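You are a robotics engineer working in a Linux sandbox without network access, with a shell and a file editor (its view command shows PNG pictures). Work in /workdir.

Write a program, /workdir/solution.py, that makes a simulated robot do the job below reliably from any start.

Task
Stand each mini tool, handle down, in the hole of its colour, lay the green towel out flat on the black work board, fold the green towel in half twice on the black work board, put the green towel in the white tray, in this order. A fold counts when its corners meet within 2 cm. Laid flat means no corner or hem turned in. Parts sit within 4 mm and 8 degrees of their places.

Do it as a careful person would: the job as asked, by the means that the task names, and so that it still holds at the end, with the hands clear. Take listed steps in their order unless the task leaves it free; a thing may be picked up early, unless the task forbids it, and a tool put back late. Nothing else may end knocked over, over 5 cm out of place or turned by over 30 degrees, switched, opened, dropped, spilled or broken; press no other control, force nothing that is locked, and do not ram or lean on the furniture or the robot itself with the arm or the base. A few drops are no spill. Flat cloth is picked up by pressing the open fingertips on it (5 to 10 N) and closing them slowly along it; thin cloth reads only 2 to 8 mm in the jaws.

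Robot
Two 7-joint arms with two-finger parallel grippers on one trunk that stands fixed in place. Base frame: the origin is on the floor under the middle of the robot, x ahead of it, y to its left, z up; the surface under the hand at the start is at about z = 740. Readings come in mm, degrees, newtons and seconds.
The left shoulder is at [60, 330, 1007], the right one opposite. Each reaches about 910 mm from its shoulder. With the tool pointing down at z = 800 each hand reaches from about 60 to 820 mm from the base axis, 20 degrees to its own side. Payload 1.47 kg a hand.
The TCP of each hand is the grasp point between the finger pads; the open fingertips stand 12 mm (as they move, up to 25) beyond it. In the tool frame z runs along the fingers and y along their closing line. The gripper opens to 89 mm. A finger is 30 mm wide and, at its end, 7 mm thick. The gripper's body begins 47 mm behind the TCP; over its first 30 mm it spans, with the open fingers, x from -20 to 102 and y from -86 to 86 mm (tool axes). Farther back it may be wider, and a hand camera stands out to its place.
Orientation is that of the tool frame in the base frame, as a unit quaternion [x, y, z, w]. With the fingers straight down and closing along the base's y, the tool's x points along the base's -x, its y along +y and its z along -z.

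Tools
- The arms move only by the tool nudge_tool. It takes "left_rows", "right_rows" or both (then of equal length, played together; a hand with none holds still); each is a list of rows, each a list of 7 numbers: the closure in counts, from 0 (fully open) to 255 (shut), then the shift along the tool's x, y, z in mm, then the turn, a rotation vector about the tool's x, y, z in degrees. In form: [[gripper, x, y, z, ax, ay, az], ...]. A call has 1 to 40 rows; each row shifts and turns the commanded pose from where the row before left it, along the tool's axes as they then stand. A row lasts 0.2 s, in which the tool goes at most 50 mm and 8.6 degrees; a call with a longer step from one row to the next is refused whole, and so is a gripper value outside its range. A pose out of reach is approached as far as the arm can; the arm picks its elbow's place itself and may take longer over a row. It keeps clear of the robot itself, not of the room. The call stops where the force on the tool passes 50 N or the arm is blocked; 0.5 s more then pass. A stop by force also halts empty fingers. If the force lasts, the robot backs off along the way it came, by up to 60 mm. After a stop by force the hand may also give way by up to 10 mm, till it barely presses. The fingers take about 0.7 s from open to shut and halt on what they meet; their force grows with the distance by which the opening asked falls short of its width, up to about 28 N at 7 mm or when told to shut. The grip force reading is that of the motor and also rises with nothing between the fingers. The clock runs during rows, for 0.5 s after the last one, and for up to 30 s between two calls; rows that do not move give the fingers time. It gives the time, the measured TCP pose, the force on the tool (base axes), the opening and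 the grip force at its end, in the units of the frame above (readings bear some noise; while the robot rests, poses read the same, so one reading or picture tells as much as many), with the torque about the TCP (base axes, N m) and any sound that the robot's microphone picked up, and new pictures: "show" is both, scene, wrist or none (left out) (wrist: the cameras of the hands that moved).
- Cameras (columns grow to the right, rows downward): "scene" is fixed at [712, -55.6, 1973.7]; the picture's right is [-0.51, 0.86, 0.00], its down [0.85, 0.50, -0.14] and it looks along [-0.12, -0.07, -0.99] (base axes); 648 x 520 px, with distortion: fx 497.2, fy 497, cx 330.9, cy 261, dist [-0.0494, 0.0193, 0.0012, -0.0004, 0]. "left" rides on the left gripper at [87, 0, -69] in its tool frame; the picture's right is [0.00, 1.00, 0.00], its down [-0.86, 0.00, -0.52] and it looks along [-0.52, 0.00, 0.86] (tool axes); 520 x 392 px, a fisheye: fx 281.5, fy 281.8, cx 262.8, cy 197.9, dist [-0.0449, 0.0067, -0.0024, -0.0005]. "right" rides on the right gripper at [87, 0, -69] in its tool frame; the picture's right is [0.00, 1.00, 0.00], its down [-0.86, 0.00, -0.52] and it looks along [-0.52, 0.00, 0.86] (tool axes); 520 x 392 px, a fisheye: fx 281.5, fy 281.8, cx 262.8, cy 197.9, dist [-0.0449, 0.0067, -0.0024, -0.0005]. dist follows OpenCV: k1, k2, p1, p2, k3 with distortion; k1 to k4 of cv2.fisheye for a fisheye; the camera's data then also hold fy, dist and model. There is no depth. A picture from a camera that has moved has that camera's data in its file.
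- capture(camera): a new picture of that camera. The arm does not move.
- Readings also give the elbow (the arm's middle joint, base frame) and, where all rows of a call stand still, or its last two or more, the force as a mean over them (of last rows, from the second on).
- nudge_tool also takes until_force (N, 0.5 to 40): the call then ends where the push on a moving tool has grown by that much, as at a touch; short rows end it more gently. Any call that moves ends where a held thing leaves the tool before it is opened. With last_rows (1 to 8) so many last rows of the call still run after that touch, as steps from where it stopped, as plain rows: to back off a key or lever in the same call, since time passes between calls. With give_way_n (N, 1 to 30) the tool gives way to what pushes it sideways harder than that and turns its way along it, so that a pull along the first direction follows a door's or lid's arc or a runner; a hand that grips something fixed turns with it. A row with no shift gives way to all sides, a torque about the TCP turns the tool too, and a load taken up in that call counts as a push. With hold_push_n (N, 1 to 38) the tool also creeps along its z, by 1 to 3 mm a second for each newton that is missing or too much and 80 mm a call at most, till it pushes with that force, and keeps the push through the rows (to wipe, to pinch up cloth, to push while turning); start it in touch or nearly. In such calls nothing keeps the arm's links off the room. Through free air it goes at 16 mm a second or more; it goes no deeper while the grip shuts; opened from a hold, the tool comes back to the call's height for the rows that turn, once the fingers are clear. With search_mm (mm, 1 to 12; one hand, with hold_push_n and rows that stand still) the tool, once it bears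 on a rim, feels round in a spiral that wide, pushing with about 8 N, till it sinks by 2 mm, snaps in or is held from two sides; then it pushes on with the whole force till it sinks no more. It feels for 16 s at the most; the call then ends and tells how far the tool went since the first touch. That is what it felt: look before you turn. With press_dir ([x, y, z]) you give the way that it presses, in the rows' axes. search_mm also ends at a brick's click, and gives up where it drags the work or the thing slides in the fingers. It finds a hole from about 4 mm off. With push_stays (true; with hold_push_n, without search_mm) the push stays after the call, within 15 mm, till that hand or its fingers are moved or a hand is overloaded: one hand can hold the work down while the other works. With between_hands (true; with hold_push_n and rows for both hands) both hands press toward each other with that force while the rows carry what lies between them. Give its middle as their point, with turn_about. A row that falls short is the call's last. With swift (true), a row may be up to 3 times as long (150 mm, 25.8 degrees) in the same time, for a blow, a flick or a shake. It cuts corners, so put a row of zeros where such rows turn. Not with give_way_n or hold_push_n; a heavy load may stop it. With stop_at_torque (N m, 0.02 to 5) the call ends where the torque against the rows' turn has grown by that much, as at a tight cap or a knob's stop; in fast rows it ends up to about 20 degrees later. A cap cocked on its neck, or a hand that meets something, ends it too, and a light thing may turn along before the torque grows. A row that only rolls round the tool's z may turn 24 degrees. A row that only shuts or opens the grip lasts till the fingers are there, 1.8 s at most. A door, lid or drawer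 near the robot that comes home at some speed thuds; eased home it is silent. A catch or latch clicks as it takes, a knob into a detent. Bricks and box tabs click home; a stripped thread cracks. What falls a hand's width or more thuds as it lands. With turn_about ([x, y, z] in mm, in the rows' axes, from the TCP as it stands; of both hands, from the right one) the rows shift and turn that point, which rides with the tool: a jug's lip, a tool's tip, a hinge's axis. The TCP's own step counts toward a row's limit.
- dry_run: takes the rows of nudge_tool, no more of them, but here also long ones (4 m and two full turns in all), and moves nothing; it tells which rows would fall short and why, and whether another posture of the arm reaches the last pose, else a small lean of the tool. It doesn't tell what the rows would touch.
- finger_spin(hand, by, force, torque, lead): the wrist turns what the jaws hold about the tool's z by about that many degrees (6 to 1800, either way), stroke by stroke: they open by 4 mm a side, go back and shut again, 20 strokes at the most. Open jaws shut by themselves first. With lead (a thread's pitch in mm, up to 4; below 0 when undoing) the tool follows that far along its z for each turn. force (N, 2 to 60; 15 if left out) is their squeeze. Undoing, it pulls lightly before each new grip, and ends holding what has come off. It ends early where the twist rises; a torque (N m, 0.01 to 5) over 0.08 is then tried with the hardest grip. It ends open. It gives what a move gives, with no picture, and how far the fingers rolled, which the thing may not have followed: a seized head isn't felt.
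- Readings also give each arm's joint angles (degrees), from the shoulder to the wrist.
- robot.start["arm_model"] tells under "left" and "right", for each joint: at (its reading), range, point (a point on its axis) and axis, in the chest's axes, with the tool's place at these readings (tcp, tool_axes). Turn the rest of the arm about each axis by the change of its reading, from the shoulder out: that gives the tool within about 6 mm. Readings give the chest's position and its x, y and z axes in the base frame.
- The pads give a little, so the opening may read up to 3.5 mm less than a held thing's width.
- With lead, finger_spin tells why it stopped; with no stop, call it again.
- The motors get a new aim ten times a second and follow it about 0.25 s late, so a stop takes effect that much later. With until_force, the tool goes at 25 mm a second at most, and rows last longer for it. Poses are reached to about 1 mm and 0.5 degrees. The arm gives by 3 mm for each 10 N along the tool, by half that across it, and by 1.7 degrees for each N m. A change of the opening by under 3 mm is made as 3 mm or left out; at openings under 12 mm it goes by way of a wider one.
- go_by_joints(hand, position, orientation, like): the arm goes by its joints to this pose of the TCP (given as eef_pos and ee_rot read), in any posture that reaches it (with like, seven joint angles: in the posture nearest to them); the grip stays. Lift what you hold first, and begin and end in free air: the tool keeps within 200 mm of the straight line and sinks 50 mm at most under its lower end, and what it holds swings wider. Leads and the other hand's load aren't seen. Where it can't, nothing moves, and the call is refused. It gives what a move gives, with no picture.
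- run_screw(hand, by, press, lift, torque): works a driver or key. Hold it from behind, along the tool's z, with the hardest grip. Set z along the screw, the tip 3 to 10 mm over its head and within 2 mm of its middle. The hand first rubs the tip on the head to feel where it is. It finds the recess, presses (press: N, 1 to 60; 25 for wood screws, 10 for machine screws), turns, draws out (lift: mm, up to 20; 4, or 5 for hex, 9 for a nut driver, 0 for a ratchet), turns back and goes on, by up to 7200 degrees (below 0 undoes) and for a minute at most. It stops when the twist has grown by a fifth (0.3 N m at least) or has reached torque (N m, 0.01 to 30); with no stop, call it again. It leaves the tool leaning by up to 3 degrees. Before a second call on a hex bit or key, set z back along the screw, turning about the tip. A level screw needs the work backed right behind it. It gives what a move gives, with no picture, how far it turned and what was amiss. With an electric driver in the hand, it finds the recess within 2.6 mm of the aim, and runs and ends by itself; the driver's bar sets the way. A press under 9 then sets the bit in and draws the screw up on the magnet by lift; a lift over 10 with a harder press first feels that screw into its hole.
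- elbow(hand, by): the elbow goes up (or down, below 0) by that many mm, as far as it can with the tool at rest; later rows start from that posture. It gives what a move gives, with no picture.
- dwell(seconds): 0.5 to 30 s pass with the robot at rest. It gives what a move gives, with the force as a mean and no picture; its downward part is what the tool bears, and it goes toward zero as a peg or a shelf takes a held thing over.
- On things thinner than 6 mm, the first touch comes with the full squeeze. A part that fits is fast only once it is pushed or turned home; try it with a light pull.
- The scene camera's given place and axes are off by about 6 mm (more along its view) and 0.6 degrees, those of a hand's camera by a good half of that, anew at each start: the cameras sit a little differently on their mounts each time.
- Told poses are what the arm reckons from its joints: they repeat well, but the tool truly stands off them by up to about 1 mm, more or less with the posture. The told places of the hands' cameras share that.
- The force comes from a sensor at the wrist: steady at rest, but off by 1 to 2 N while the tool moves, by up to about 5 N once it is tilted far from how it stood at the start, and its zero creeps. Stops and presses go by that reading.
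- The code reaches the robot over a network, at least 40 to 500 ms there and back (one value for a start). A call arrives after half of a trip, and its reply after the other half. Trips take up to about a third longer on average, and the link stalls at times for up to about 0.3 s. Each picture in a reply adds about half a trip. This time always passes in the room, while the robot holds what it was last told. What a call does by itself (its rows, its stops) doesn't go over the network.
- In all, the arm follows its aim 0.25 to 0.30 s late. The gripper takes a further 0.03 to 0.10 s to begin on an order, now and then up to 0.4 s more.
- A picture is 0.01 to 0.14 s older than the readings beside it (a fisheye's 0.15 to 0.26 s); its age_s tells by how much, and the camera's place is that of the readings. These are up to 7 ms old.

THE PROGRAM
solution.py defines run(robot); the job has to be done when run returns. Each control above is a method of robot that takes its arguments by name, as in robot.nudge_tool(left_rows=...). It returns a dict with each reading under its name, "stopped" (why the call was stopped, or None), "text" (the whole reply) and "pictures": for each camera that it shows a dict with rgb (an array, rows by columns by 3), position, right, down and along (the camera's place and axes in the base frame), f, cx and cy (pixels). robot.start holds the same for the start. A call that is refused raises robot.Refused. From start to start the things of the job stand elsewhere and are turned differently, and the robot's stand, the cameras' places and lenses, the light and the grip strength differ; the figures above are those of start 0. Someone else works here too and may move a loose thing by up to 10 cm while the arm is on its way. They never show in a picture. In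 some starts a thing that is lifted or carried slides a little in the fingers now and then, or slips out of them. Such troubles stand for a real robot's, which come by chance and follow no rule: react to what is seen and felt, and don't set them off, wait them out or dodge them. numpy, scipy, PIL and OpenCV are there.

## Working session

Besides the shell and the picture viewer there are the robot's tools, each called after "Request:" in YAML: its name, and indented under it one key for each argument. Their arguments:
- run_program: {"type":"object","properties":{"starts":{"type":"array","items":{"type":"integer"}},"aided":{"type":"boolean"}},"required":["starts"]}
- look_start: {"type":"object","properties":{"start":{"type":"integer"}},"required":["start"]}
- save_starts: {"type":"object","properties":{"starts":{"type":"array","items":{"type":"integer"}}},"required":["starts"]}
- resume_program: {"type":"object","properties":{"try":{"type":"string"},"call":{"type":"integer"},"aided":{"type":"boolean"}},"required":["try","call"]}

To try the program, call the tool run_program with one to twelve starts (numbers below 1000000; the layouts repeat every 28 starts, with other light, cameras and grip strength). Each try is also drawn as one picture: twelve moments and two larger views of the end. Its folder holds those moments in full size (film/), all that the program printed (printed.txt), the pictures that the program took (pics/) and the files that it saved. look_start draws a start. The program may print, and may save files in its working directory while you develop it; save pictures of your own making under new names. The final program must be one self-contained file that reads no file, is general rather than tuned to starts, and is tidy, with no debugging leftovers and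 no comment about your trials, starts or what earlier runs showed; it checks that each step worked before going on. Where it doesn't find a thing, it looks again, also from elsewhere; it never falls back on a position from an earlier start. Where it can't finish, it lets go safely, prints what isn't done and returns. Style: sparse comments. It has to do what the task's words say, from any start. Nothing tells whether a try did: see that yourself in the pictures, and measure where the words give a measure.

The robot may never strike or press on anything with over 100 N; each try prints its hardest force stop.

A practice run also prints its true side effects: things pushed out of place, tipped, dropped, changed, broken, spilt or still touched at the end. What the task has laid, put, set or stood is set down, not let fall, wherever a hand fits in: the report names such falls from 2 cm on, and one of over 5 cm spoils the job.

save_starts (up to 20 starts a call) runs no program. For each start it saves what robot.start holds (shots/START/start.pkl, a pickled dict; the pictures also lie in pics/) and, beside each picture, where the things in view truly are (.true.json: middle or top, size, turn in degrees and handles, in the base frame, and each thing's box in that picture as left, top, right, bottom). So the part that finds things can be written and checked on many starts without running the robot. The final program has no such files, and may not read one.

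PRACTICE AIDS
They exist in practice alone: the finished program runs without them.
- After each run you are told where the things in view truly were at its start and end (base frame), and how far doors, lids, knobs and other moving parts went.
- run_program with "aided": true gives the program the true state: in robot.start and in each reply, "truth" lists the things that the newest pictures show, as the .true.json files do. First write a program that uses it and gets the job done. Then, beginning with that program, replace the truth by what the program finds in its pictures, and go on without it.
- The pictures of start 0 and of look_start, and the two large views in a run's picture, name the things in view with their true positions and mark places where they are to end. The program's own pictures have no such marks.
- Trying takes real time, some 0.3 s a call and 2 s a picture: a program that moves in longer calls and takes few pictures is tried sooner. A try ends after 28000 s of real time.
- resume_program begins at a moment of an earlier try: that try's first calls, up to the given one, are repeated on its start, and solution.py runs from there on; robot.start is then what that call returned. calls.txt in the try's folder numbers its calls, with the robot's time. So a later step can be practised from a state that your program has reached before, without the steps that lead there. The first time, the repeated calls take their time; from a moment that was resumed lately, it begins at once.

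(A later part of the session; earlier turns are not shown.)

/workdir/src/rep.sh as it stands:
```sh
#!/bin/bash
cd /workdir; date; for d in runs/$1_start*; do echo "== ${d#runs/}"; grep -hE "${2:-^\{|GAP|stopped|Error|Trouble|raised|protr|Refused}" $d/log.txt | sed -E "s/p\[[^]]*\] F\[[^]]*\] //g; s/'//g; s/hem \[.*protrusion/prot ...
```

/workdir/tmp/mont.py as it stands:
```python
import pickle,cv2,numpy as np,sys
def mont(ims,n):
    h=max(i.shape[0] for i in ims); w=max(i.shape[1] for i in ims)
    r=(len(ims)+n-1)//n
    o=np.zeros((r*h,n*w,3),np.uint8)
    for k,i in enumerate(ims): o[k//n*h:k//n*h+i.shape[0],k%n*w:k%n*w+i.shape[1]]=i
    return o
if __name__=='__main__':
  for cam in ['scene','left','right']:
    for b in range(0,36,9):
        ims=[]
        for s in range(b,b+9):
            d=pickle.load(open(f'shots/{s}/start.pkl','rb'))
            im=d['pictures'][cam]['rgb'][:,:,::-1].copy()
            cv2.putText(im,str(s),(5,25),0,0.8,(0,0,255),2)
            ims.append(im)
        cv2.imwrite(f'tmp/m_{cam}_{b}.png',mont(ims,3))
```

```bash
/workdir/src/rep.sh 013
```

```text
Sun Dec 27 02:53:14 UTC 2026
== 013_start11
{b1: 6, D1: 70, D2: 100, brush: 0, b2: 3, lean2: 14, in2: 16, ds: 0, clear: 10, skew: 2, w3: 56, anchor: 1, H: 60, trail: 0, s: 0}; raised l w2.0 g28 | r w2.3 g27;GAP1 [ 4. -14. 0.] [ 11. -14. -3.];protr 3.7; raised l w2.3 g21 | r w2.3 g6;GAP2 [17. 4. 0.] [ -22. -150. 0.] pairs [155. 82. 0.] [116. -72. 0.]; raised r w2.0 g28;GAP3 [31. 32. 0.] [-43. -46. 0.] pairs [154. 137. -4.] [80. 59. -4.];
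== 013_start13
{b1: 6, D1: 70, D2: 100, brush: 1, b2: 7, lean2: 20, in2: 16, ds: 0, clear: 10, skew: 2, w3: 66, anchor: 1, H: 72, trail: 0, s: 0}; raised l w2.1 g28 | r w2.3 g28;GAP1 [-29. -34. 0.] [ 7. -36. -4.];protr 29.2; raised l w2.1 g28 | r w2.3 g28;GAP2 [-41. -35. -12.] [ -42. -171. 0.] pairs [ 79. 92. -12.] [ 78. -44. 0.]; raised r w2.7 g28;GAP3 [-23. 3. -2.] [-102. -101. -5.] pairs [173. 189. -1.] [94. 85. -4.];
== 013_start18
{b1: 6, D1: 70, D2: 100, brush: 0, b2: 7, lean2: 20, in2: 22, ds: 0, clear: 10, skew: 2, w3: 56, anchor: 1, H: 72, trail: 0, s: 0}; raised l w2.0 g20 | r w2.4 g24;GAP1 [-52. -40. 0.] [ -2. -47. -4.];protr 44.3; raised l w2.4 g27 | r w2.4 g11;GAP2 [ -39. -104. 0.] [ 24. -10. 0.] pairs [-59. -31. 0.] [ 4. 63. 0.]; raised r w3.2 g28;GAP3 [ -3. -81. -1.] [ 16. -17. 0.] pairs [-43. -10. -1.] [-24. 54. 0.];
== 013_start25
{b1: 8, D1: 70, D2: 100, brush: 1, b2: 5, lean2: 14, in2: 22, ds: -6, clear: 10, skew: 2, w3: 56, anchor: 1.15, H: 60, trail: 0, s: 50}; raised l w2.3 g28 | r w2.3 g28;GAP1 [-11. 3. -2.] [-26. 7. -4.];protr 31.9; raised l w5.9 g5 | r w2.0 g28;GAP2 [ 24. -13. -3.] [17. -4. 0.] pairs [-11. 2. -3.] [-18. 11. 0.]; raised r w5.5 g18;GAP3 [29. 8. -2.] [18. 3. 0.] pairs [-8. 3. -2.] [-19. -2. 0.];
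== 013_start34
{b1: 6, D1: 70, D2: 100, brush: 1, b2: 5, lean2: 14, in2: 16, ds: 4, clear: 10, skew: 2, w3: 56, anchor: 1.15, H: 72, trail: 0, s: 0}; raised l w0.0 g19 | r w0.0 g18; if min(bot.width(h) for h in spots) < 1: raise Trouble(empty);<run_path>.Trouble: empty;
== 013_start39
{b1: 8, D1: 70, D2: 100, brush: 0, b2: 5, lean2: 20, in2: 16, ds: -6, clear: 10, skew: 2, w3: 66, anchor: 1.15, H: 60, trail: 0, s: 0}; raised l w2.3 g24 | r w2.3 g22;GAP1 [38. -1. 0.] [45. -3. 0.];protr 46.3; raised l w0.0 g23 | r w0.0 g20; if min(bot.width(h) for h in spots) < 1: raise Trouble(empty);<run_path>.Trouble: empty;
== 013_start46
{b1: 8, D1: 70, D2: 100, brush: 1, b2: 5, lean2: 20, in2: 22, ds: 0, clear: 10, skew: 2, w3: 66, anchor: 1.15, H: 72, trail: 0, s: 0}; raised l w2.4 g28 | r w2.4 g20;GAP1 [-29. -1. -2.] [-32. 0. -4.];protr 48.2; raised l w6.4 g4 | r w4.8 g28;GAP2 [-15. -11. -6.] [-24. -10. 0.] pairs [-21. 4. -5.] [-30. 5. 1.]; raised r w3.5 g28;GAP3 [-8. 17. -6.] [-30. -8. -2.] pairs [-7. 24. -3.] [-29. -1. 1.];
== 013_start6
{b1: 6, D1: 70, D2: 100, brush: 1, b2: 3, lean2: 14, in2: 16, ds: 0, clear: 10, skew: 2, w3: 66, anchor: 1, H: 60, trail: 0, s: 0}; raised l w2.3 g28 | r w2.3 g28;GAP1 [ 4. -9. -1.] [ 6. -8. -3.];protr 11.6; raised l w2.3 g28 | r w2.0 g28;GAP2 [-17. -24. -1.] [ -84. -157. 0.] pairs [144. 96. -1.] [ 77. -37. 0.]; raised r w2.9 g3;GAP3 [-8. 0. -2.] [-76. -48. 0.] pairs [165. 92. -6.] [97. 44. -4.];
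```

```bash
cd /workdir; ls; ls src dev; cat src/core.py
```

```text
__pycache__
dev
pics
runs
shots
solution.py
src
start0
tmp
dev:
base.py
cl.py
e1.py
e2.py
e3.py
e4.py
e5.py
e6.py
e7.py
kin.py
mk.sh
model.py
sheet.py
t1.py
t2.py
t3.py
v1.py

src:
S.json
core.py
dbg.py
mkx.py
rep.sh
v.json
x1.py
x2.py
x3.py
xc.py
import math

import cv2
import numpy as np
from scipy.spatial.transform import Rotation

X, Y, Z = np.eye(3)
HANDS = ("left", "right")
FULL_OPEN = 88.7


class Trouble(Exception):
    pass


def unit(v):
    v = np.asarray(v, float)
    return v / (np.linalg.norm(v) + 1e-12)


def norm(v):
    return float(np.linalg.norm(v))


def flat(v):
    return np.array([v[0], v[1], 0.0])


def at_height(p, z):
    return np.array([p[0], p[1], float(z)])


def heading(v):
    return math.degrees(math.atan2(v[1], v[0]))


def turn(axis, degrees):
    x, y, z = unit(axis)
    k = np.array([[0, -z, y], [z, 0, -x], [-y, x, 0]])
    t = math.radians(degrees)
    return np.eye(3) + math.sin(t) * k + (1 - math.cos(t)) * k @ k


def rotvec(R):
    return Rotation.from_matrix(R).as_rotvec()


def frame(camera_side, fingers=-Z):
    """Tool orientation with the fingers along `fingers` and the camera toward `camera_side`."""
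    z = unit(fingers)
    x = unit(camera_side - z * (camera_side @ z))
    return np.column_stack([x, np.cross(z, x), z])


def finger_reach(width):
    return float(np.interp(width, [0, 12, 26, 37, 54, 72.5, 88.8], [24.8, 25.3, 25.2, 24.3, 22.3, 18.6, 12.3]))


def between(a, b, step, degrees):
    return max(1, math.ceil(norm(b[0] - a[0]) / step), math.ceil(math.degrees(norm(rotvec(a[1].T @ b[1]))) / degrees))


def blend(a, b, n):
    w = rotvec(a[1].T @ b[1])
    return [(a[0] + (b[0] - a[0]) * k / n, a[1] @ Rotation.from_rotvec(w * k / n).as_matrix()) for k in range(1, n + 1)]


class Camera:
    def __init__(self, picture):
        self.rgb = np.ascontiguousarray(picture["rgb"], dtype=np.uint8)
        self.pos = np.array(picture["position"], float)
        axes = np.array([picture["right"], picture["down"], picture["along"]], float).T
        self.R = Rotation.from_matrix(axes).as_matrix()
        self.f = np.array([picture["f"], picture.get("fy", picture["f"])], float)
        self.c = np.array([picture["cx"], picture["cy"]], float)
        self.k = np.array(picture.get("dist", np.zeros(5)), float)
        self.fisheye = picture.get("model") == "fisheye"

    def project(self, points):
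        points = np.asarray(points, float)
        q = (points.reshape(-1, 3) - self.pos) @ self.R
        k = self.k
        if self.fisheye:
            r = np.hypot(q[:, 0], q[:, 1]) + 1e-9
            t = np.minimum(np.arctan2(r, q[:, 2]), 1.5)
            t2 = t * t
            uv = q[:, :2] * (t * (1 + t2 * (k[0] + t2 * (k[1] + t2 * (k[2] + t2 * k[3])))) / r)[:, None]
        else:
            x, y = np.clip(q[:, :2] / np.maximum(q[:, 2:], 1), -2, 2).T
            r = x * x + y * y
            g = 1 + r * (k[0] + r * (k[1] + r * k[4]))
            uv = np.column_stack([x * g + 2 * k[2] * x * y + k[3] * (r + 2 * x * x),
                                  y * g + k[2] * (r + 2 * y * y) + 2 * k[3] * x * y])
        return (uv * self.f + self.c).reshape(points.shape[:-1] + (2,))

    def rays(self, pixels):
        K = np.array([[self.f[0], 0, self.c[0]], [0, self.f[1], self.c[1]], [0, 0, 1]])
        undo = cv2.fisheye.undistortPoints if self.fisheye else cv2.undistortPoints
        xy = undo(np.asarray(pixels, float).reshape(-1, 1, 2), K, self.k).reshape(-1, 2)
        d = np.column_stack([xy, np.ones(len(xy))]) @ self.R.T
        return d / np.linalg.norm(d, axis=1, keepdims=True)

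    def on_level(self, pixels, z):
        d = self.rays(pixels)
        return self.pos + d * ((z - self.pos[2]) / np.minimum(d[:, 2], -1e-3))[:, None]

    def sample(self, points, image=None):
        uv = self.project(points).astype(np.float32)
        return cv2.remap(self.rgb if image is None else image, uv[..., 0], uv[..., 1], cv2.INTER_LINEAR)


class Grid:
    """Points of a level patch: rows run along `u`, columns to its left."""

    def __init__(self, centre, half_u, half_v, step, u=X):
        self.u, self.v, self.step = unit(flat(u)), unit(np.cross(Z, u)), step
        self.origin = np.asarray(centre, float) - self.u * half_u - self.v * half_v
        rows, cols = np.mgrid[:int(2 * half_u / step) + 1, :int(2 * half_v / step) + 1]
        self.points = self.point(np.stack([cols, rows], -1))

    def point(self, cell):
        cell = np.asarray(cell, float) * self.step
        return self.origin + cell[..., 1:] * self.u + cell[..., :1] * self.v


class Arm:
    def __init__(self, start, hand):
        m = start["arm_model"][hand]
        chest, axes = np.array(start["chest position"], float), np.array(start["chest axes"], float)
        self.home, self.limits = np.array(m["at"], float), np.array(m["range"], float)
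        self.points = np.array(m["point"]) @ axes + chest
        self.axes = np.array([unit(a) for a in np.array(m["axis"]) @ axes])
        self.tcp = np.array(m["tcp"]) @ axes + chest
        self.R = Rotation.from_matrix((np.array(m["tool_axes"]) @ axes).T).as_matrix()
        self.shoulder = self.points[0]

    def forward(self, q):
        R, t = np.eye(3), np.zeros(3)
        points, axes = np.zeros((7, 3)), np.zeros((7, 3))
        for i in range(7):
            points[i], axes[i] = R @ self.points[i] + t, R @ self.axes[i]
            S = turn(axes[i], q[i] - self.home[i])
            R, t = S @ R, S @ (t - points[i]) + points[i]
        return R @ self.tcp + t, R @ self.R, points, axes

    def solve(self, q, p, R, rounds=12):
        q = np.array(q, float)
        for _ in range(rounds):
            p0, R0, points, axes = self.forward(q)
            error = np.r_[p - p0, 200 * rotvec(R @ R0.T)]
            if norm(error) < 0.5:
                break
            J = np.r_[np.cross(axes, p0 - points).T, 200 * axes.T]
            for _ in range(3):
                d = np.degrees(J.T @ np.linalg.solve(J @ J.T + 100 * np.eye(6), error))
                stuck = ((q + d < self.limits[:, 0]) & (d < 0)) | ((q + d > self.limits[:, 1]) & (d > 0))
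                if not stuck.any():
                    break
                J[:, stuck] = 0
            q = np.clip(q + d * min(1, 15 / (abs(d).max() + 1e-9)), self.limits[:, 0], self.limits[:, 1])
        return q, norm(error)

    def follow(self, q, poses):
        """Joint angles along straight moves through `poses`, and the largest miss."""
        trace, miss, last = [np.array(q, float)], 0.0, self.forward(q)[:2]
        for pose in poses:
            for p, R in blend(last, pose, between(last, pose, 40, 10)):
                q, error = self.solve(trace[-1], p, R)
                trace.append(q)
                miss = max(miss, error)
            last = pose
        return np.array(trace), miss


class Robot:
    def __init__(self, robot):
        self.api, self.state, self.pictures = robot, robot.start, {}
        self.arms = {h: Arm(robot.start, h) for h in HANDS}
        self.asked = {h: self.width(h) for h in HANDS}
        self.note(robot.start)

    def note(self, reply):
        if "left_eef_pos" in reply:
            self.state = reply
        for name, picture in (reply.get("pictures") or {}).items():
            self.pictures[name] = Camera(picture)
        return reply

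    def pose(self, h):
        return np.array(self.state[h + "_eef_pos"], float), Rotation.from_quat(self.state[h + "_ee_rot"]).as_matrix()

    def joints(self, h):
        return np.array(self.state[h + "_joint angles"], float)

    def width(self, h):
        return float(self.state[h + "_gripper_width"])

    def force(self, h):
        return np.array(self.state[h + "_contact_force"], float)

    def look(self, camera):
        self.note(self.api.capture(camera=camera))
        return self.pictures[camera]

    @staticmethod
    def row(width, shift=(0, 0, 0), spin=(0, 0, 0)):
        return [float(np.clip(255 * (1 - width / FULL_OPEN), 0, 255)), *map(float, shift), *map(float, spin)]

    def play(self, rows, show="none", **options):
        return self.note(self.api.nudge_tool(**{h + "_rows": r for h, r in rows.items()}, show=show, **options))

    def go(self, goals, step=45, degrees=8, width=None, show="none", **options):
        """Straight moves through each hand's poses; returns why it stopped early, or None."""
        self.asked.update(width or {})
        last = {h: self.pose(h) for h in goals}
        path = {h: [] for h in goals}
        for poses in zip(*goals.values()):
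            n = max(between(last[h], pose, step, degrees) for h, pose in zip(goals, poses))
            for h, pose in zip(goals, poses):
                path[h] += blend(last[h], pose, n)
                last[h] = pose
        total = len(next(iter(path.values())))
        for first in range(0, total, 40):
            rows = {}
            for h in goals:
                poses = [self.pose(h)] + path[h][first:first + 40]
                rows[h] = [self.row(self.asked[h], R.T @ (q - p), np.degrees(rotvec(R.T @ S)))
                           for (p, R), (q, S) in zip(poses, poses[1:])]
            reply = self.play(rows, show if first + 40 >= total else "none", **options)
            if reply["stopped"]:
                return reply["stopped"]
        return None

    def shift(self, shifts, n=1, width=None, rest=0, show="none", **options):
        """Shifts from the commanded pose in `n` rows, easing the grip to `width` on the way."""
        rows = {}
        for h, shift in shifts.items():
            begin, end = self.asked[h], self.asked[h] if width is None else width
            step = self.pose(h)[1].T @ shift / n
            rows[h] = [self.row(begin + (end - begin) * (k + 1) / n, step) for k in range(n)] + [self.row(end)] * rest
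            self.asked[h] = end
        return self.play(rows, show, **options)

    def by_joints(self, h, pose, q):
        self.note(self.api.go_by_joints(hand=h, position=[float(c) for c in pose[0]],
                                        orientation=Rotation.from_matrix(pose[1]).as_quat().tolist(),
                                        like=[float(a) for a in q]))
```

```bash
cd /workdir; cat src/dbg.py; cat src/x3.py; cat src/mkx.py; cat src/rep.sh; cat src/v.json
```

```text
import os, pickle, time, builtins
np.set_printoptions(precision=1, suppress=True, linewidth=170)
TRUTH = {}
START = int(os.getcwd().split('start')[-1].split('_')[0]) if 'start' in os.getcwd() else -1
def log(*a):
    with open('log.txt', 'a') as f: builtins.print(*a, file=f)
_note = Robot.note
def _note2(self, reply):
    for t in reply.get("truth") or []:
        if "centre" in t: TRUTH[t["name"]] = t
    if reply.get("stopped"): log("   stopped:", reply["stopped"][:70])
    return _note(self, reply)
Robot.note = _note2
def tc():
    return np.array(TRUTH["green towel"]["own_corners"], float) if "green towel" in TRUTH else np.zeros((4, 3))
def ptc(bot, tag):
    log(tag, "t", bot.state["t"], "true", tc().astype(int).tolist())
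def sh(bot, tag, hands=HANDS):
    log(tag, " | ".join("%s p%s F%s w%.1f g%.0f" % (h[0], bot.pose(h)[0], bot.force(h), bot.width(h), bot.state[h + "_grasp_force"]) for h in hands))
def dump(name, obj):
    pickle.dump(obj, open(name + ".pkl", "wb"))


BOARD = 749.
def green(rgb):
    r, g, b = np.moveaxis(cv2.GaussianBlur(rgb.astype(np.float32), (0, 0), 0.8), -1, 0)
    over_red, over_blue = (g - r) / (g + r + 10), (g - b) / (g + b + 10)
    hue = (over_red + 0.6 * over_blue > 0.085) & (over_red > -0.005) & (over_blue > 0.05)
    chroma = np.where(hue, g - 0.62 * r - 0.38 * b, 0)
    return chroma / (0.45 * cv2.dilate(chroma, np.ones((5, 5), np.uint8)) + 1)

def outline(cam, centre, half=(380, 300), z=BOARD + 1):
    grid = Grid(at_height(centre, z), *half, 1.0)
    mask = (cam.sample(grid.points, green(cam.rgb)) > 1).astype(np.uint8)
    mask = cv2.morphologyEx(mask, cv2.MORPH_OPEN, np.ones((3, 3), np.uint8))
    cs = cv2.findContours(mask, cv2.RETR_EXTERNAL, cv2.CHAIN_APPROX_NONE)[0]
    return grid.point(max(cs, key=cv2.contourArea)[:, 0])

def box_corners(P):
    a = cv2.minAreaRect(P[:, :2].astype(np.float32))[2]
    a = (a + 45) % 90 - 45
    u = turn(Z, a) @ X; v = np.cross(Z, u)
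    return np.array([P[np.argmax(P @ d)] for d in (v - u, -u - v, u - v, u + v)]), u, v

def tcp_for(tip, R, w=10):
    low = R[:, 0] * 15 * (np.sign(R[2, 0]) if abs(R[2, 0]) > .05 else 0)
    return tip - R[:, 2] * finger_reach(w) + low, R

def posture(bot, h, pose, seed=None):
    A = bot.arms[h]; best = None
    for q7 in (-120, 0, 120):
        tr, e = A.follow(np.array([0, 10, 0, 90, 0, 80, q7], float) if seed is None else np.array(seed, float), [pose])
        q = tr[-1]; c = e * 100 + abs(q[6]) + abs(q[2]) + abs(q[4])
        if best is None or c < best[0]: best = (c, q)
    tr, e = A.follow(bot.joints(h), [pose])
    if e < 2 and abs(tr[-1] - best[1]).max() < 25: bot.go({h: [pose]})
    else: bot.by_joints(h, pose, best[1])

def eye_pose(target, height, side, lean=16):
    R = frame(side, turn(np.cross(-Z, side), lean) @ -Z)
    return at_height(target, target[2] + height) - R @ [87, 0, -69], R

def pinch(bot, spots, w=50, push=7, n=8, d=None):
    poses = {h: tcp_for(p, R, w) for h, (p, R) in spots.items()}
    bot.go({h: [(p + Z * 35, R), (p + Z * 2, R)] for h, (p, R) in poses.items()}, width={h: w for h in spots})
    bot.shift({h: 0 * Z for h in spots}, 5, hold_push_n=push)
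    bot.shift({h: X * .1 if d is None else d * (w - 8) / 2 for h in spots}, n, width=0, rest=3, hold_push_n=push)
    sh(bot, ' pinched', list(spots))
    bot.shift({h: Z * 22 for h in spots}, 2)
    sh(bot, ' raised', list(spots))
    if min(bot.width(h) for h in spots) < 1: raise Trouble('empty')

def lay(bot, ends, d, L, D, z=6, brush=False):
    # ends: hand -> (final tip, R at start, R at end)
    path = [(L + 14, 0), (L - 20, 35), (.65 * L, .5 * L + 20), (.35 * L, .85 * L + .5 * D), (25, L + D - 15), (z, L + D)]
    if brush: path = [(L + 14, 0), (L - 12, 20), (L - 36, 20 + D), (.42 * L, .66 * L + D), (22, L + D - 12), (z, L + D)]
    def pose(h, k):
        p, R0, R1 = ends[h]
        return tcp_for(p + Z * path[k][0] + d * (path[k][1] - L - D), R0 if k < 3 else R1)
    bot.go({h: [pose(h, 0)] for h in ends}, step=22, show='wrist'); ptc(bot, ' over')
    bot.go({h: [pose(h, k) for k in range(1, 6)] for h in ends}, step=18); ptc(bot, ' laid')
    bot.shift({h: d * 8 for h in ends}, 2, width=32)
    bot.go({h: [(bot.pose(h)[0] + d * 22 + Z * 10, bot.pose(h)[1]), (bot.pose(h)[0] + d * 26 + Z * 90, bot.pose(h)[1])] for h in ends}, step=18, show='wrist')

def lean_needed(bot, h, tip, R, axis, least=0):
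    for lean in range(least, 44, 3):
        S = turn(axis, lean) @ R
        if bot.arms[h].follow(bot.joints(h), [tcp_for(tip, S)])[1] < 1.5: break
    return S, lean

def run(robot):
    bot = Robot(robot); V = VARIANTS[START]; log(V); s = V['s']; t0 = time.time()
    c = box_corners(outline(bot.pictures['scene'], [660, -140 + s]))[0]; mid = c.mean(0)
    posture(bot, 'left', (np.array([520, 130 + s, 1000.]), frame(-Y)))
    posture(bot, 'right', eye_pose(np.array([min(mid[0], 620), mid[1], mid[2]]), 420, Y))
    c, u, v = box_corners(outline(bot.look('right'), mid)); ptc(bot, 'flat'); c = tc(); c[:, 2] = BOARD + 2
    u = unit(c[3] + c[2] - c[0] - c[1]); v = np.cross(Z, u); m = c.mean(0)
    R = {'left': frame(-v), 'right': frame(v)}
    P = {'left': m + v * 124 - u * V['b1'], 'right': m - v * 134 - u * V['b1']}
    R['left'], lean = lean_needed(bot, 'left', P['left'] - v * 10, R['left'], -u); log('lean', lean)
    if lean: P['left'] = P['left'] + v * 12
    span = norm(tcp_for(P['left'], R['left'])[0] + R['left'][:, 2] * 25 - P['right'])
    bot.go({h: [tcp_for(P[h] + Z * 130, R[h])] for h in HANDS})
    pinch(bot, {h: (P[h], R[h]) for h in HANDS}); bot.look('left'); ptc(bot, ' up')
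    bot.go({h: [tcp_for(P[h] + Z * 205 - X * 30, R[h])] for h in HANDS}, step=20)
    ends = {}
    for h, sg in zip(HANDS, (1, -1)):
        p = np.array([652, -145 + s + sg * span / 2, BOARD + 1]); R0 = frame(-sg * Y)
        ends[h] = (p, R0, lean_needed(bot, h, p + X * 35, R0, -Y)[0])
    lay(bot, ends, X, 186, V['D1']); t = tc()
    log('GAP1', t[3] - t[0], t[2] - t[1], 'real', int(time.time() - t0))

    mid = np.array([568, -145 + s, BOARD])
    bot.go({'left': [(np.array([450, 60 + s, 1000.]), frame(-Y))], 'right': [eye_pose(mid, 330, Y)]}, show='wrist')
    c, u, v = box_corners(outline(bot.pictures['right'], mid)); log('seen', c[:, :2].round().tolist()); t = tc(); ptc(bot, 'once'); v = unit(flat(t[0] + t[3] - t[1] - t[2])); u = np.cross(v, Z)
    R = {'left': turn(v, -V['lean2']) @ frame(-u), 'right': frame(u)}
    near = at_height(t.mean(0), BOARD + 2); far = at_height((c[2] + c[3]) / 2, BOARD + 2)
    far = far + v * ((near - far) @ v)
    over = {'left': tcp_for(near + Z * 90, R['left']), 'right': tcp_for(far + Z * 110, R['right'])}
    posture(bot, 'right', (far + Z * 250, R['right']), [-30, 45, 45, 90, -40, 70, 30])
    bot.go({h: [over[h]] for h in HANDS}, show='wrist', width={h: 50 for h in HANDS})
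    O = outline(bot.pictures['left'], near, (60, 60)); O = O[abs((O - near) @ v) < 28]; O = O[(O - near) @ u < 40]
    hem = near + u * np.median((O - near) @ u)
    O = outline(bot.pictures['right'], far, (60, 60), BOARD + 5); O = O[abs((O - far) @ v) < 28]; O = O[(O - far) @ u > -40]
    roll = far + u * np.median((O - far) @ u)
    top = ((t[0] + t[1]) / 2 - hem) @ u + 8; log('hem', hem, 'roll', roll, 'protrusion %.1f' % top)
    P = {'left': hem + u * max(5, top - V['clear']) + v * V['b2'], 'right': roll - u * V['in2'] + v * (V['b2'] + V['skew'])}
    pinch(bot, {h: (P[h], R[h]) for h in HANDS}); ptc(bot, ' up')
    bot.go({h: [tcp_for(P[h] + Z * 142, R[h])] for h in HANDS}, step=20); ptc(bot, ' hang')
    span = (P['right'] - P['left']) @ u + V['ds']; Rz = turn(Z, -heading(u))
    ends = {h: (np.array([512 + k * span, -245 + s, BOARD + 2]), Rz @ R[h], Rz @ R[h]) for k, h in enumerate(HANDS)}
    lay(bot, ends, -Y, 125, V['D2'], 8, V['brush']); t = tc()
    log('GAP2', t[1] - t[0], t[2] - t[3], 'pairs', t[3] - t[0], t[2] - t[1], 'real', int(time.time() - t0))

    mid = np.array([610, -195 + s, BOARD])
    bot.go({'left': [(np.array([400, 100 + s, 1000.]), frame(-X))], 'right': [eye_pose(mid, 280, X)]}, show='wrist')
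    c, u, v = box_corners(outline(bot.pictures['right'], mid, z=BOARD + 5)); log('seen', c[:, :2].round().tolist()); ptc(bot, 'twice')
    O = outline(bot.pictures['right'], mid, z=BOARD + 5); e = (c[1] + c[2]) / 2
    O = O[(abs((O - e) @ u) < 20) & ((O - e) @ v < 50)]; e = at_height(e + v * np.median((O - e) @ v), BOARD + 3)
    w = V['w3']; R = turn(np.cross(v, Z), 5) @ frame(u); h = 'right'
    pinch(bot, {h: (e + v * (w / 2 - 10) + Z * 2, R)}, w, 8, 12, v * V['anchor']); bot.look('right'); ptc(bot, ' up')
    H = V['H']; p = bot.pose(h)[0]; R = frame(X); T = np.array([625, -460 + s, 753.])
    R2 = turn(X, V['trail']) @ R
    bot.go({h: [tcp_for(at_height(p, BOARD + H) - Y * 30, R), tcp_for(at_height(T, BOARD + H) + Y * 60, R)]}, step=18, show='wrist'); ptc(bot, ' rim')
    bot.go({h: [tcp_for(T + Z * min(H, 70) - Y * 10, R2), tcp_for(T + Z * 30 - Y * 42, R2), tcp_for(T + Z * 12 - Y * 50, R2)]}, step=15, show='wrist'); ptc(bot, ' in')
    bot.shift({h: -Y * 4}, 2, width=36)
    bot.go({h: [(bot.pose(h)[0] - Y * 14 + Z * 22, R2), (bot.pose(h)[0] - Y * 20 + Z * 90, R2), eye_pose(T, 260, X)]}, step=18, show='wrist'); t = tc(); ptc(bot, 'end')
    log('GAP3', t[1] - t[0], t[2] - t[3], 'pairs', t[3] - t[0], t[2] - t[1], 'real', int(time.time() - t0))
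import sys,json
V={int(k):v for k,v in json.load(open(sys.argv[1])).items()}
S=json.load(open('/workdir/src/S.json'))
for k in V: V[k]['s']=S[str(k%28)]
src=''.join(open('/workdir/src/'+f).read() for f in sys.argv[2:])
src+=f'''
VARIANTS={V}
_run=run
def run(robot):
    try: _run(robot)
    except Exception:
        import traceback; log(traceback.format_exc()[-700:]); print('CRASH')
'''
open('/workdir/solution.py','w').write(src); compile(src,'s','exec'); print('built',list(V))
#!/bin/bash
cd /workdir; date; for d in runs/$1_start*; do echo "== ${d#runs/}"; grep -hE "${2:-^\{|GAP|stopped|Error|Trouble|raised|protr|Refused}" $d/log.txt | sed -E "s/p\[[^]]*\] F\[[^]]*\] //g; s/'//g; s/hem \[.*protrusion/protr/; s/ +/ /g; s/ real [0-9]+//" | tr '\n' ';' ; echo; done
{"11": {"b1": 6, "D1": 70, "D2": 100, "brush": 0, "b2": 3, "lean2": 14, "in2": 16, "ds": 0, "clear": 10, "skew": 2, "w3": 56, "anchor": 1, "H": 60, "trail": 0}, "6": {"b1": 6, "D1": 70, "D2": 100, "brush": 1, "b2": 3, "lean2": 14, "in2": 16, "ds": 0, "clear": 10, "skew": 2, "w3": 66, "anchor": 1, "H": 60, "trail": 0}, "18": {"b1": 6, "D1": 70, "D2": 100, "brush": 0, "b2": 7, "lean2": 20, "in2": 22, "ds": 0, "clear": 10, "skew": 2, "w3": 56, "anchor": 1, "H": 72, "trail": 0}, "13": {"b1": 6, "D1": 70, "D2": 100, "brush": 1, "b2": 7, "lean2": 20, "in2": 16, "ds": 0, "clear": 10, "skew": 2, "w3": 66, "anchor": 1, "H": 72, "trail": 0}, "25": {"b1": 8, "D1": 70, "D2": 100, "brush": 1, "b2": 5, "lean2": 14, "in2": 22, "ds": -6, "clear": 10, "skew": 2, "w3": 56, "anchor": 1.15, "H": 60, "trail": 0}, "39": {"b1": 8, "D1": 70, "D2": 100, "brush": 0, "b2": 5, "lean2": 20, "in2": 16, "ds": -6, "clear": 10, "skew": 2, "w3": 66, "anchor": 1.15, "H": 60, "trail": 0}, "34": {"b1": 6, "D1": 70, "D2": 100, "brush": 1, "b2": 5,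 "lean2": 14, "in2": 16, "ds": 4, "clear": 10, "skew": 2, "w3": 56, "anchor": 1.15, "H": 72, "trail": 0}, "46": {"b1": 8, "D1": 70, "D2": 100, "brush": 1, "b2": 5, "lean2": 20, "in2": 22, "ds": 0, "clear": 10, "skew": 2, "w3": 66, "anchor": 1.15, "H": 72, "trail": 0}}
```

```bash
cd /workdir; src/rep.sh 013 'GAP1|stopped|pinched|raised|lean|Trouble' | cut -c1-700; echo; src/rep.sh 012 'GAP1|stopped|raised|lean|Trouble' | cut -c1-500; cat dev/sheet.py; ls runs/013_start18 runs/013_start18/pics
```

```text
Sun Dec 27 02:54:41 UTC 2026
== 013_start11
{b1: 6, D1: 70, D2: 100, brush: 0, b2: 3, lean2: 14, in2: 16, ds: 0, clear: 10, skew: 2, w3: 56, anchor: 1, H: 60, trail: 0, s: 0};lean 9; pinched l w7.4 g8 | r w6.2 g3; raised l w2.0 g28 | r w2.3 g27;GAP1 [ 4. -14. 0.] [ 11. -14. -3.]; pinched l w7.4 g3 | r w2.3 g6; raised l w2.3 g21 | r w2.3 g6; pinched r w5.9 g4; raised r w2.0 g28;
== 013_start13
{b1: 6, D1: 70, D2: 100, brush: 1, b2: 7, lean2: 20, in2: 16, ds: 0, clear: 10, skew: 2, w3: 66, anchor: 1, H: 72, trail: 0, s: 0};lean 0; pinched l w4.8 g4 | r w5.7 g3; raised l w2.1 g28 | r w2.3 g28;GAP1 [-29. -34. 0.] [ 7. -36. -4.]; pinched l w6.1 g4 | r w8.4 g9; raised l w2.1 g28 | r w2.3 g28; pinched r w2.7 g28; raised r w2.7 g28;
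== 013_start18
{b1: 6, D1: 70, D2: 100, brush: 0, b2: 7, lean2: 20, in2: 22, ds: 0, clear: 10, skew: 2, w3: 56, anchor: 1, H: 72, trail: 0, s: 0};lean 0; pinched l w8.0 g4 | r w7.2 g2; raised l w2.0 g20 | r w2.4 g24;GAP1 [-52. -40. 0.] [ -2. -47. -4.]; pinched l w2.4 g28 | r w2.4 g11; raised l w2.4 g27 | r w2.4 g11; pinched r w6.4 g9; raised r w3.2 g28;
== 013_start25
{b1: 8, D1: 70, D2: 100, brush: 1, b2: 5, lean2: 14, in2: 22, ds: -6, clear: 10, skew: 2, w3: 56, anchor: 1.15, H: 60, trail: 0, s: 50};lean 0; pinched l w2.3 g28 | r w2.3 g27; raised l w2.3 g28 | r w2.3 g28;GAP1 [-11. 3. -2.] [-26. 7. -4.]; pinched l w7.4 g8 | r w8.2 g12; raised l w5.9 g5 | r w2.0 g28; pinched r w7.4 g23; raised r w5.5 g18;
== 013_start34
{b1: 6, D1: 70, D2: 100, brush: 1, b2: 5, lean2: 14, in2: 16, ds: 4, clear: 10, skew: 2, w3: 56, anchor: 1.15, H: 72, trail: 0, s: 0};lean 0; pinched l w0.0 g19 | r w0.0 g19; raised l w0.0 g19 | r w0.0 g18; if min(bot.width(h) for h in spots) < 1: raise Trouble(empty);<run_path>.Trouble: empty;
== 013_start39
{b1: 8, D1: 70, D2: 100, brush: 0, b2: 5, lean2: 20, in2: 16, ds: -6, clear: 10, skew: 2, w3: 66, anchor: 1.15, H: 60, trail: 0, s: 0};lean 6; pinched l w2.3 g24 | r w2.3 g22; raised l w2.3 g24 | r w2.3 g22;GAP1 [38. -1. 0.] [45. -3. 0.]; pinched l w0.0 g23 | r w0.0 g22; raised l w0.0 g23 | r w0.0 g20; if min(bot.width(h) for h in spots) < 1: raise Trouble(empty);<run_path>.Trouble: empty;
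== 013_start46
{b1: 8, D1: 70, D2: 100, brush: 1, b2: 5, lean2: 20, in2: 22, ds: 0, clear: 10, skew: 2, w3: 66, anchor: 1.15, H: 72, trail: 0, s: 0};lean 0; pinched l w2.4 g27 | r w2.4 g20; raised l w2.4 g28 | r w2.4 g20;GAP1 [-29. -1. -2.] [-32. 0. -4.]; pinched l w6.7 g4 | r w7.7 g3; raised l w6.4 g4 | r w4.8 g28; pinched r w4.0 g27; raised r w3.5 g28;
== 013_start6
{b1: 6, D1: 70, D2: 100, brush: 1, b2: 3, lean2: 14, in2: 16, ds: 0, clear: 10, skew: 2, w3: 66, anchor: 1, H: 60, trail: 0, s: 0};lean 0; pinched l w4.9 g3 | r w5.6 g3; raised l w2.3 g28 | r w2.3 g28;GAP1 [ 4. -9. -1.] [ 6. -8. -3.]; pinched l w7.9 g10 | r w6.8 g6; raised l w2.3 g28 | r w2.0 g28; pinched r w3.6 g6; raised r w2.9 g3;

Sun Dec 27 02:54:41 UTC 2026
== 012_start11
{b1: 2, D1: 60, D2: 110, b2: 0, lean2: 14, in2: 10, w3: 56, H: 70, trail: 0, s: 0};lean 9; raised l w2.3 g28 | r w2.3 g25;GAP1 [ 2. -7. -2.] [ 6. -7. -3.]; raised l w3.1 g26 | r w2.7 g10; raised r w14.4 g25;
== 012_start13
{b1: 2, D1: 110, D2: 110, b2: 0, lean2: 22, in2: 16, w3: 46, H: 70, trail: 25, s: 0};lean 0; raised l w2.3 g28 | r w2.3 g27;GAP1 [ 7. -5. -1.] [ 7. -3. -4.]; raised l w3.6 g27 | r w2.3 g28; raised r w12.4 g27;
== 012_start18
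{b1: 2, D1: 60, D2: 110, b2: 0, lean2: 14, in2: 10, w3: 56, H: 150, trail: 0, s: 0};lean 0; raised l w2.4 g22 | r w2.8 g13;GAP1 [ 7. -5. -1.] [ 6. -4. -4.]; raised l w3.6 g28 | r w2.4 g28; raised r w4.4 g28;
== 012_start25
{b1: 2, D1: 60, D2: 60, b2: 0, lean2: 22, in2: 10, w3: 46, H: 100, trail: 0, s: 50};lean 0; raised l w2.3 g28 | r w2.3 g28;GAP1 [ 7. -8. -2.] [10. -5. -4.]; raised l w2.3 g28 | r w2.3 g6; raised r w2.3 g27;
== 012_start39
{b1: 2, D1: 110, D2: 110, b2: 0, lean2: 22, in2: 16, w3: 46, H: 150, trail: 25, s: 0};lean 9; raised l w2.3 g23 | r w2.3 g28;GAP1 [ 8. -6. -1.] [ 8. -6. -4.]; raised l w3.7 g26 | r w2.1 g21; raised r w3.2 g28;
== 012_start6
{b1: 2, D1: 110, D2: 60, b2: 0, lean2: 14, in2: 16, w3: 56, H: 100, trail: 25, s: 0};lean 0; raised l w2.3 g28 | r w2.3 g28;GAP1 [ 9. -4. -1.] [ 4. -3. -4.]; raised l w3.2 g28 | r w2.3 g11; raised r w3.6 g28;
import sys,glob,cv2,os
sys.path.insert(0,'/workdir/tmp')
from mont import mont
run=glob.glob('/workdir/runs/'+sys.argv[1]+'*')[0]
pats=sys.argv[2].split(',') if len(sys.argv)>2 else ['*']
fs=[]
for p in pats:
    if '-' in p:
        a,b=p.split('-'); fs+=[f for f in sorted(glob.glob(run+'/pics/*.png')) if int(a)<=int(os.path.basename(f).split('_')[0])<=int(b)]
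    else: fs+=sorted(glob.glob(run+'/pics/'+p+'*.png'))
ims=[]
sc=float(sys.argv[4]) if len(sys.argv)>4 else 1
for f in fs:
    im=cv2.imread(f)
    if 'scene' in f: im=cv2.resize(im,(489,392),interpolation=cv2.INTER_AREA)
    im=cv2.resize(im,None,fx=sc,fy=sc,interpolation=cv2.INTER_AREA if sc<1 else cv2.INTER_CUBIC)
    cv2.putText(im,os.path.basename(f)[:-4],(5,20),0,.6,(0,0,255),2); ims.append(im)
cv2.imwrite('/workdir/tmp/s.png',mont(ims,int(sys.argv[3]) if len(sys.argv)>3 else 3))
runs/013_start18:
calls.txt
film
film.png
log.txt
pics
printed.txt
solution.py

runs/013_start18/pics:
000_left.json
000_left.png
000_right.json
000_right.png
000_scene.json
000_scene.png
004_right.json
004_right.png
012_left.json
012_left.png
015_left.json
015_left.png
015_right.json
015_right.png
019_left.json
019_left.png
019_right.json
019_right.png
020_left.json
020_left.png
020_right.json
020_right.png
023_left.json
023_left.png
023_right.json
023_right.png
031_left.json
031_left.png
031_right.json
031_right.png
036_left.json
036_left.png
036_right.json
036_right.png
037_left.json
037_left.png
037_right.json
037_right.png
044_right.json
044_right.png
045_right.json
045_right.png
046_right.json
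046_right.png
049_right.json
049_right.png
```

```bash
cd /workdir; for r in 013_start18 013_start34 013_start39 013_start46 012_start18; do echo == $r; grep -E "flat|pinched|raised| up| over| laid|GAP1" runs/$r/log.txt | head -7 | cut -c1-190; done; diff <(sed -n '/^def run/,/GAP1/p' runs/012_start18/solution.py) <(sed -n '/^def run/,/GAP1/p' runs/013_start18/solution.py)
```

```text
== 013_start18
flat t 5.5 true [[490, 29, 750], [484, -271, 752], [906, -284, 750], [913, 16, 750]]
 pinched l p[698.   -5.9 776. ] F[ 0.6 -2.1  7. ] w8.0 g4 | r p[ 690.6 -259.8  775.1] F[-0.1  1.5  7.1] w7.2 g2
 raised l p[695.7  -3.7 788.5] F[-0.2 -0.3 -0.2] w2.0 g20 | r p[ 687.7 -261.5  790.3] F[-0.1  0.2  0.1] w2.4 g24
 up t 23.5 true [[537, 54, 750], [499, -240, 752], [880, -282, 750], [892, 18, 750]]
 over t 29.7 true [[390, 46, 802], [370, -248, 757], [394, -297, 753], [397, 2, 744]]
 laid t 34.6 true [[519, 51, 750], [463, -242, 754], [461, -289, 750], [468, 11, 750]]
GAP1 [-52. -40.   0.] [ -2. -47.  -4.] real 194
== 013_start34
flat t 7.5 true [[460, -11, 750], [447, -311, 752], [869, -333, 750], [882, -33, 750]]
 pinched l p[663.1 -46.6 852.2] F[-0.2 -0.3 -0.4] w0.0 g19 | r p[ 651.2 -306.3  818.9] F[-0.4 -0.1  0.1] w0.0 g19
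 raised l p[662.9 -47.1 874.6] F[-0.5 -0.6  0. ] w0.0 g19 | r p[ 650.5 -306.4  841.2] F[-0.2  0.  -0.2] w0.0 g18
    pinch(bot, {h: (P[h], R[h]) for h in HANDS}); bot.look('left'); ptc(bot, ' up')
== 013_start39
flat t 6.3 true [[477, -7, 750], [453, -306, 752], [874, -345, 750], [898, -46, 750]]
 pinched l p[679.6 -54.2 776.9] F[-0.8  0.6  7.3] w2.3 g24 | r p[ 655.4 -308.3  774.1] F[-1.9  0.5  7.3] w2.3 g22
 raised l p[678.3 -52.8 791.5] F[ 0.1 -1.  -0.5] w2.3 g24 | r p[ 654.2 -308.4  791.8] F[0.5 0.8 0. ] w2.3 g22
 up t 19.1 true [[510, -7, 750], [482, -306, 752], [857, -345, 750], [885, -46, 750]]
 over t 24.3 true [[623, -17, 782], [580, -313, 779], [611, -320, 750], [642, -22, 751]]
 laid t 25.8 true [[624, -16, 781], [559, -308, 777], [610, -318, 750], [641, -20, 751]]
GAP1 [38. -1.  0.] [45. -3.  0.] real 136
== 013_start46
flat t 7.4 true [[490, 29, 750], [484, -271, 752], [906, -284, 750], [913, 16, 750]]
 pinched l p[695.5  -4.3 775.5] F[-0.3 -0.8  6.1] w2.4 g27 | r p[ 687.6 -260.7  775.8] F[-2.1 -0.3  7. ] w2.4 g20
 raised l p[694.2  -3.3 789.9] F[-0.3 -1.6  0. ] w2.4 g28 | r p[ 685.7 -261.3  791.2] F[0.  1.6 0. ] w2.4 g20
 up t 26.1 true [[526, 32, 750], [513, -268, 752], [891, -284, 750], [899, 17, 750]]
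 over t 34.3 true [[400, 14, 778], [389, -284, 775], [402, -286, 741], [407, 13, 747]]
 laid t 39.5 true [[482, 14, 752], [478, -286, 754], [446, -286, 750], [453, 13, 750]]
GAP1 [-29.  -1.  -2.] [-32.   0.  -4.] real 211
== 012_start18
flat t 5.5 true [[490, 29, 750], [484, -271, 752], [906, -284, 750], [913, 16, 750]]
 pinched l p[700.2  -4.4 775.6] F[ 1.2 -0.5  6.9] w2.4 g22 | r p[ 695.7 -261.6  774.7] F[-0.3  0.1  6.9] w2.8 g12
 raised l p[698.3  -3.7 789.6] F[ 0.3 -0.6  0. ] w2.4 g22 | r p[ 694.1 -261.4  789.5] F[ 0.   0.5 -0.2] w2.8 g13
 up t 21.1 true [[510, 29, 750], [504, -271, 752], [884, -280, 750], [884, 20, 750]]
 over t 27.2 true [[388, 14, 759], [384, -286, 758], [393, -290, 758], [395, 8, 760]]
 laid t 32.1 true [[460, 13, 751], [460, -287, 754], [466, -291, 750], [467, 8, 750]]
GAP1 [ 7. -5. -1.] [ 6. -4. -4.] real 182
6a7
>     u = unit(c[3] + c[2] - c[0] - c[1]); v = np.cross(Z, u); m = c.mean(0)
8c9
<     P = {'left': (c[0] + c[3]) / 2 - v * 26 - u * V['b1'], 'right': (c[1] + c[2]) / 2 + v * 16 - u * V['b1']}
---
>     P = {'left': m + v * 124 - u * V['b1'], 'right': m - v * 134 - u * V['b1']}
```

```bash
cd /workdir; head -c 2500 runs/013_start34/calls.txt | cut -c1-200; echo; head -22 runs/013_start39/calls.txt | cut -c1-200; cat runs/013_start39/printed.txt | head; cat runs/013_start34/log.txt | cut -c1-200
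```

```text
1 5.0 s go_by_joints
2 7.5 s go_by_joints
3 7.7 s capture
4 11.7 s nudge_tool
5 13.2 s nudge_tool
6 15.0 s nudge_tool
7 19.6 s nudge_tool
8 20.9 s nudge_tool

1 3.4 s nudge_tool
2 6.3 s go_by_joints
3 6.7 s capture
4 9.2 s nudge_tool
5 11.0 s nudge_tool
6 13.0 s nudge_tool
7 17.7 s nudge_tool
8 19.1 s nudge_tool
9 19.5 s capture
10 22.8 s nudge_tool
11 24.3 s nudge_tool
12 25.8 s nudge_tool
13 27.3 s nudge_tool
14 28.6 s nudge_tool
15 31.4 s nudge_tool
16 35.4 s go_by_joints
17 39.8 s nudge_tool
18 41.3 s nudge_tool
19 43.3 s nudge_tool
20 46.7 s nudge_tool
21 48.2 s nudge_tool
CRASH
{'b1': 6, 'D1': 70, 'D2': 100, 'brush': 1, 'b2': 5, 'lean2': 14, 'in2': 16, 'ds': 4, 'clear': 10, 'skew': 2, 'w3': 56, 'anchor': 1.15, 'H': 72, 'trail': 0, 's': 0}
flat t 7.5 true [[460, -11, 750], [447, -311, 752], [869, -333, 750], [882, -33, 750]]
lean 0
 pinched l p[663.1 -46.6 852.2] F[-0.2 -0.3 -0.4] w0.0 g19 | r p[ 651.2 -306.3  818.9] F[-0.4 -0.1  0.1] w0.0 g19
 raised l p[662.9 -47.1 874.6] F[-0.5 -0.6  0. ] w0.0 g19 | r p[ 650.5 -306.4  841.2] F[-0.2  0.  -0.2] w0.0 g18
Traceback (most recent call last):
  File "solution.py", line 402, in run
    try: _run(robot)
         ~~~~^^^^^^^
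  File "solution.py", line 353, in run
    pinch(bot, {h: (P[h], R[h]) for h in HANDS}); bot.look('left'); ptc(bot, ' up')
    ~~~~~^^^^^^^^^^^^^^^^^^^^^^^^^^^^^^^^^^^^^^^
  File "solution.py", line 320, in pinch
    if min(bot.width(h) for h in spots) < 1: raise Trouble('empty')
                                             ^^^^^^^^^^^^^^^^^^^^^^
<run_path>.Trouble: empty
```

```bash
cd /workdir; python3 dev/sheet.py 013_start18 1-20 4 0.75
```

```text
(no output)
```

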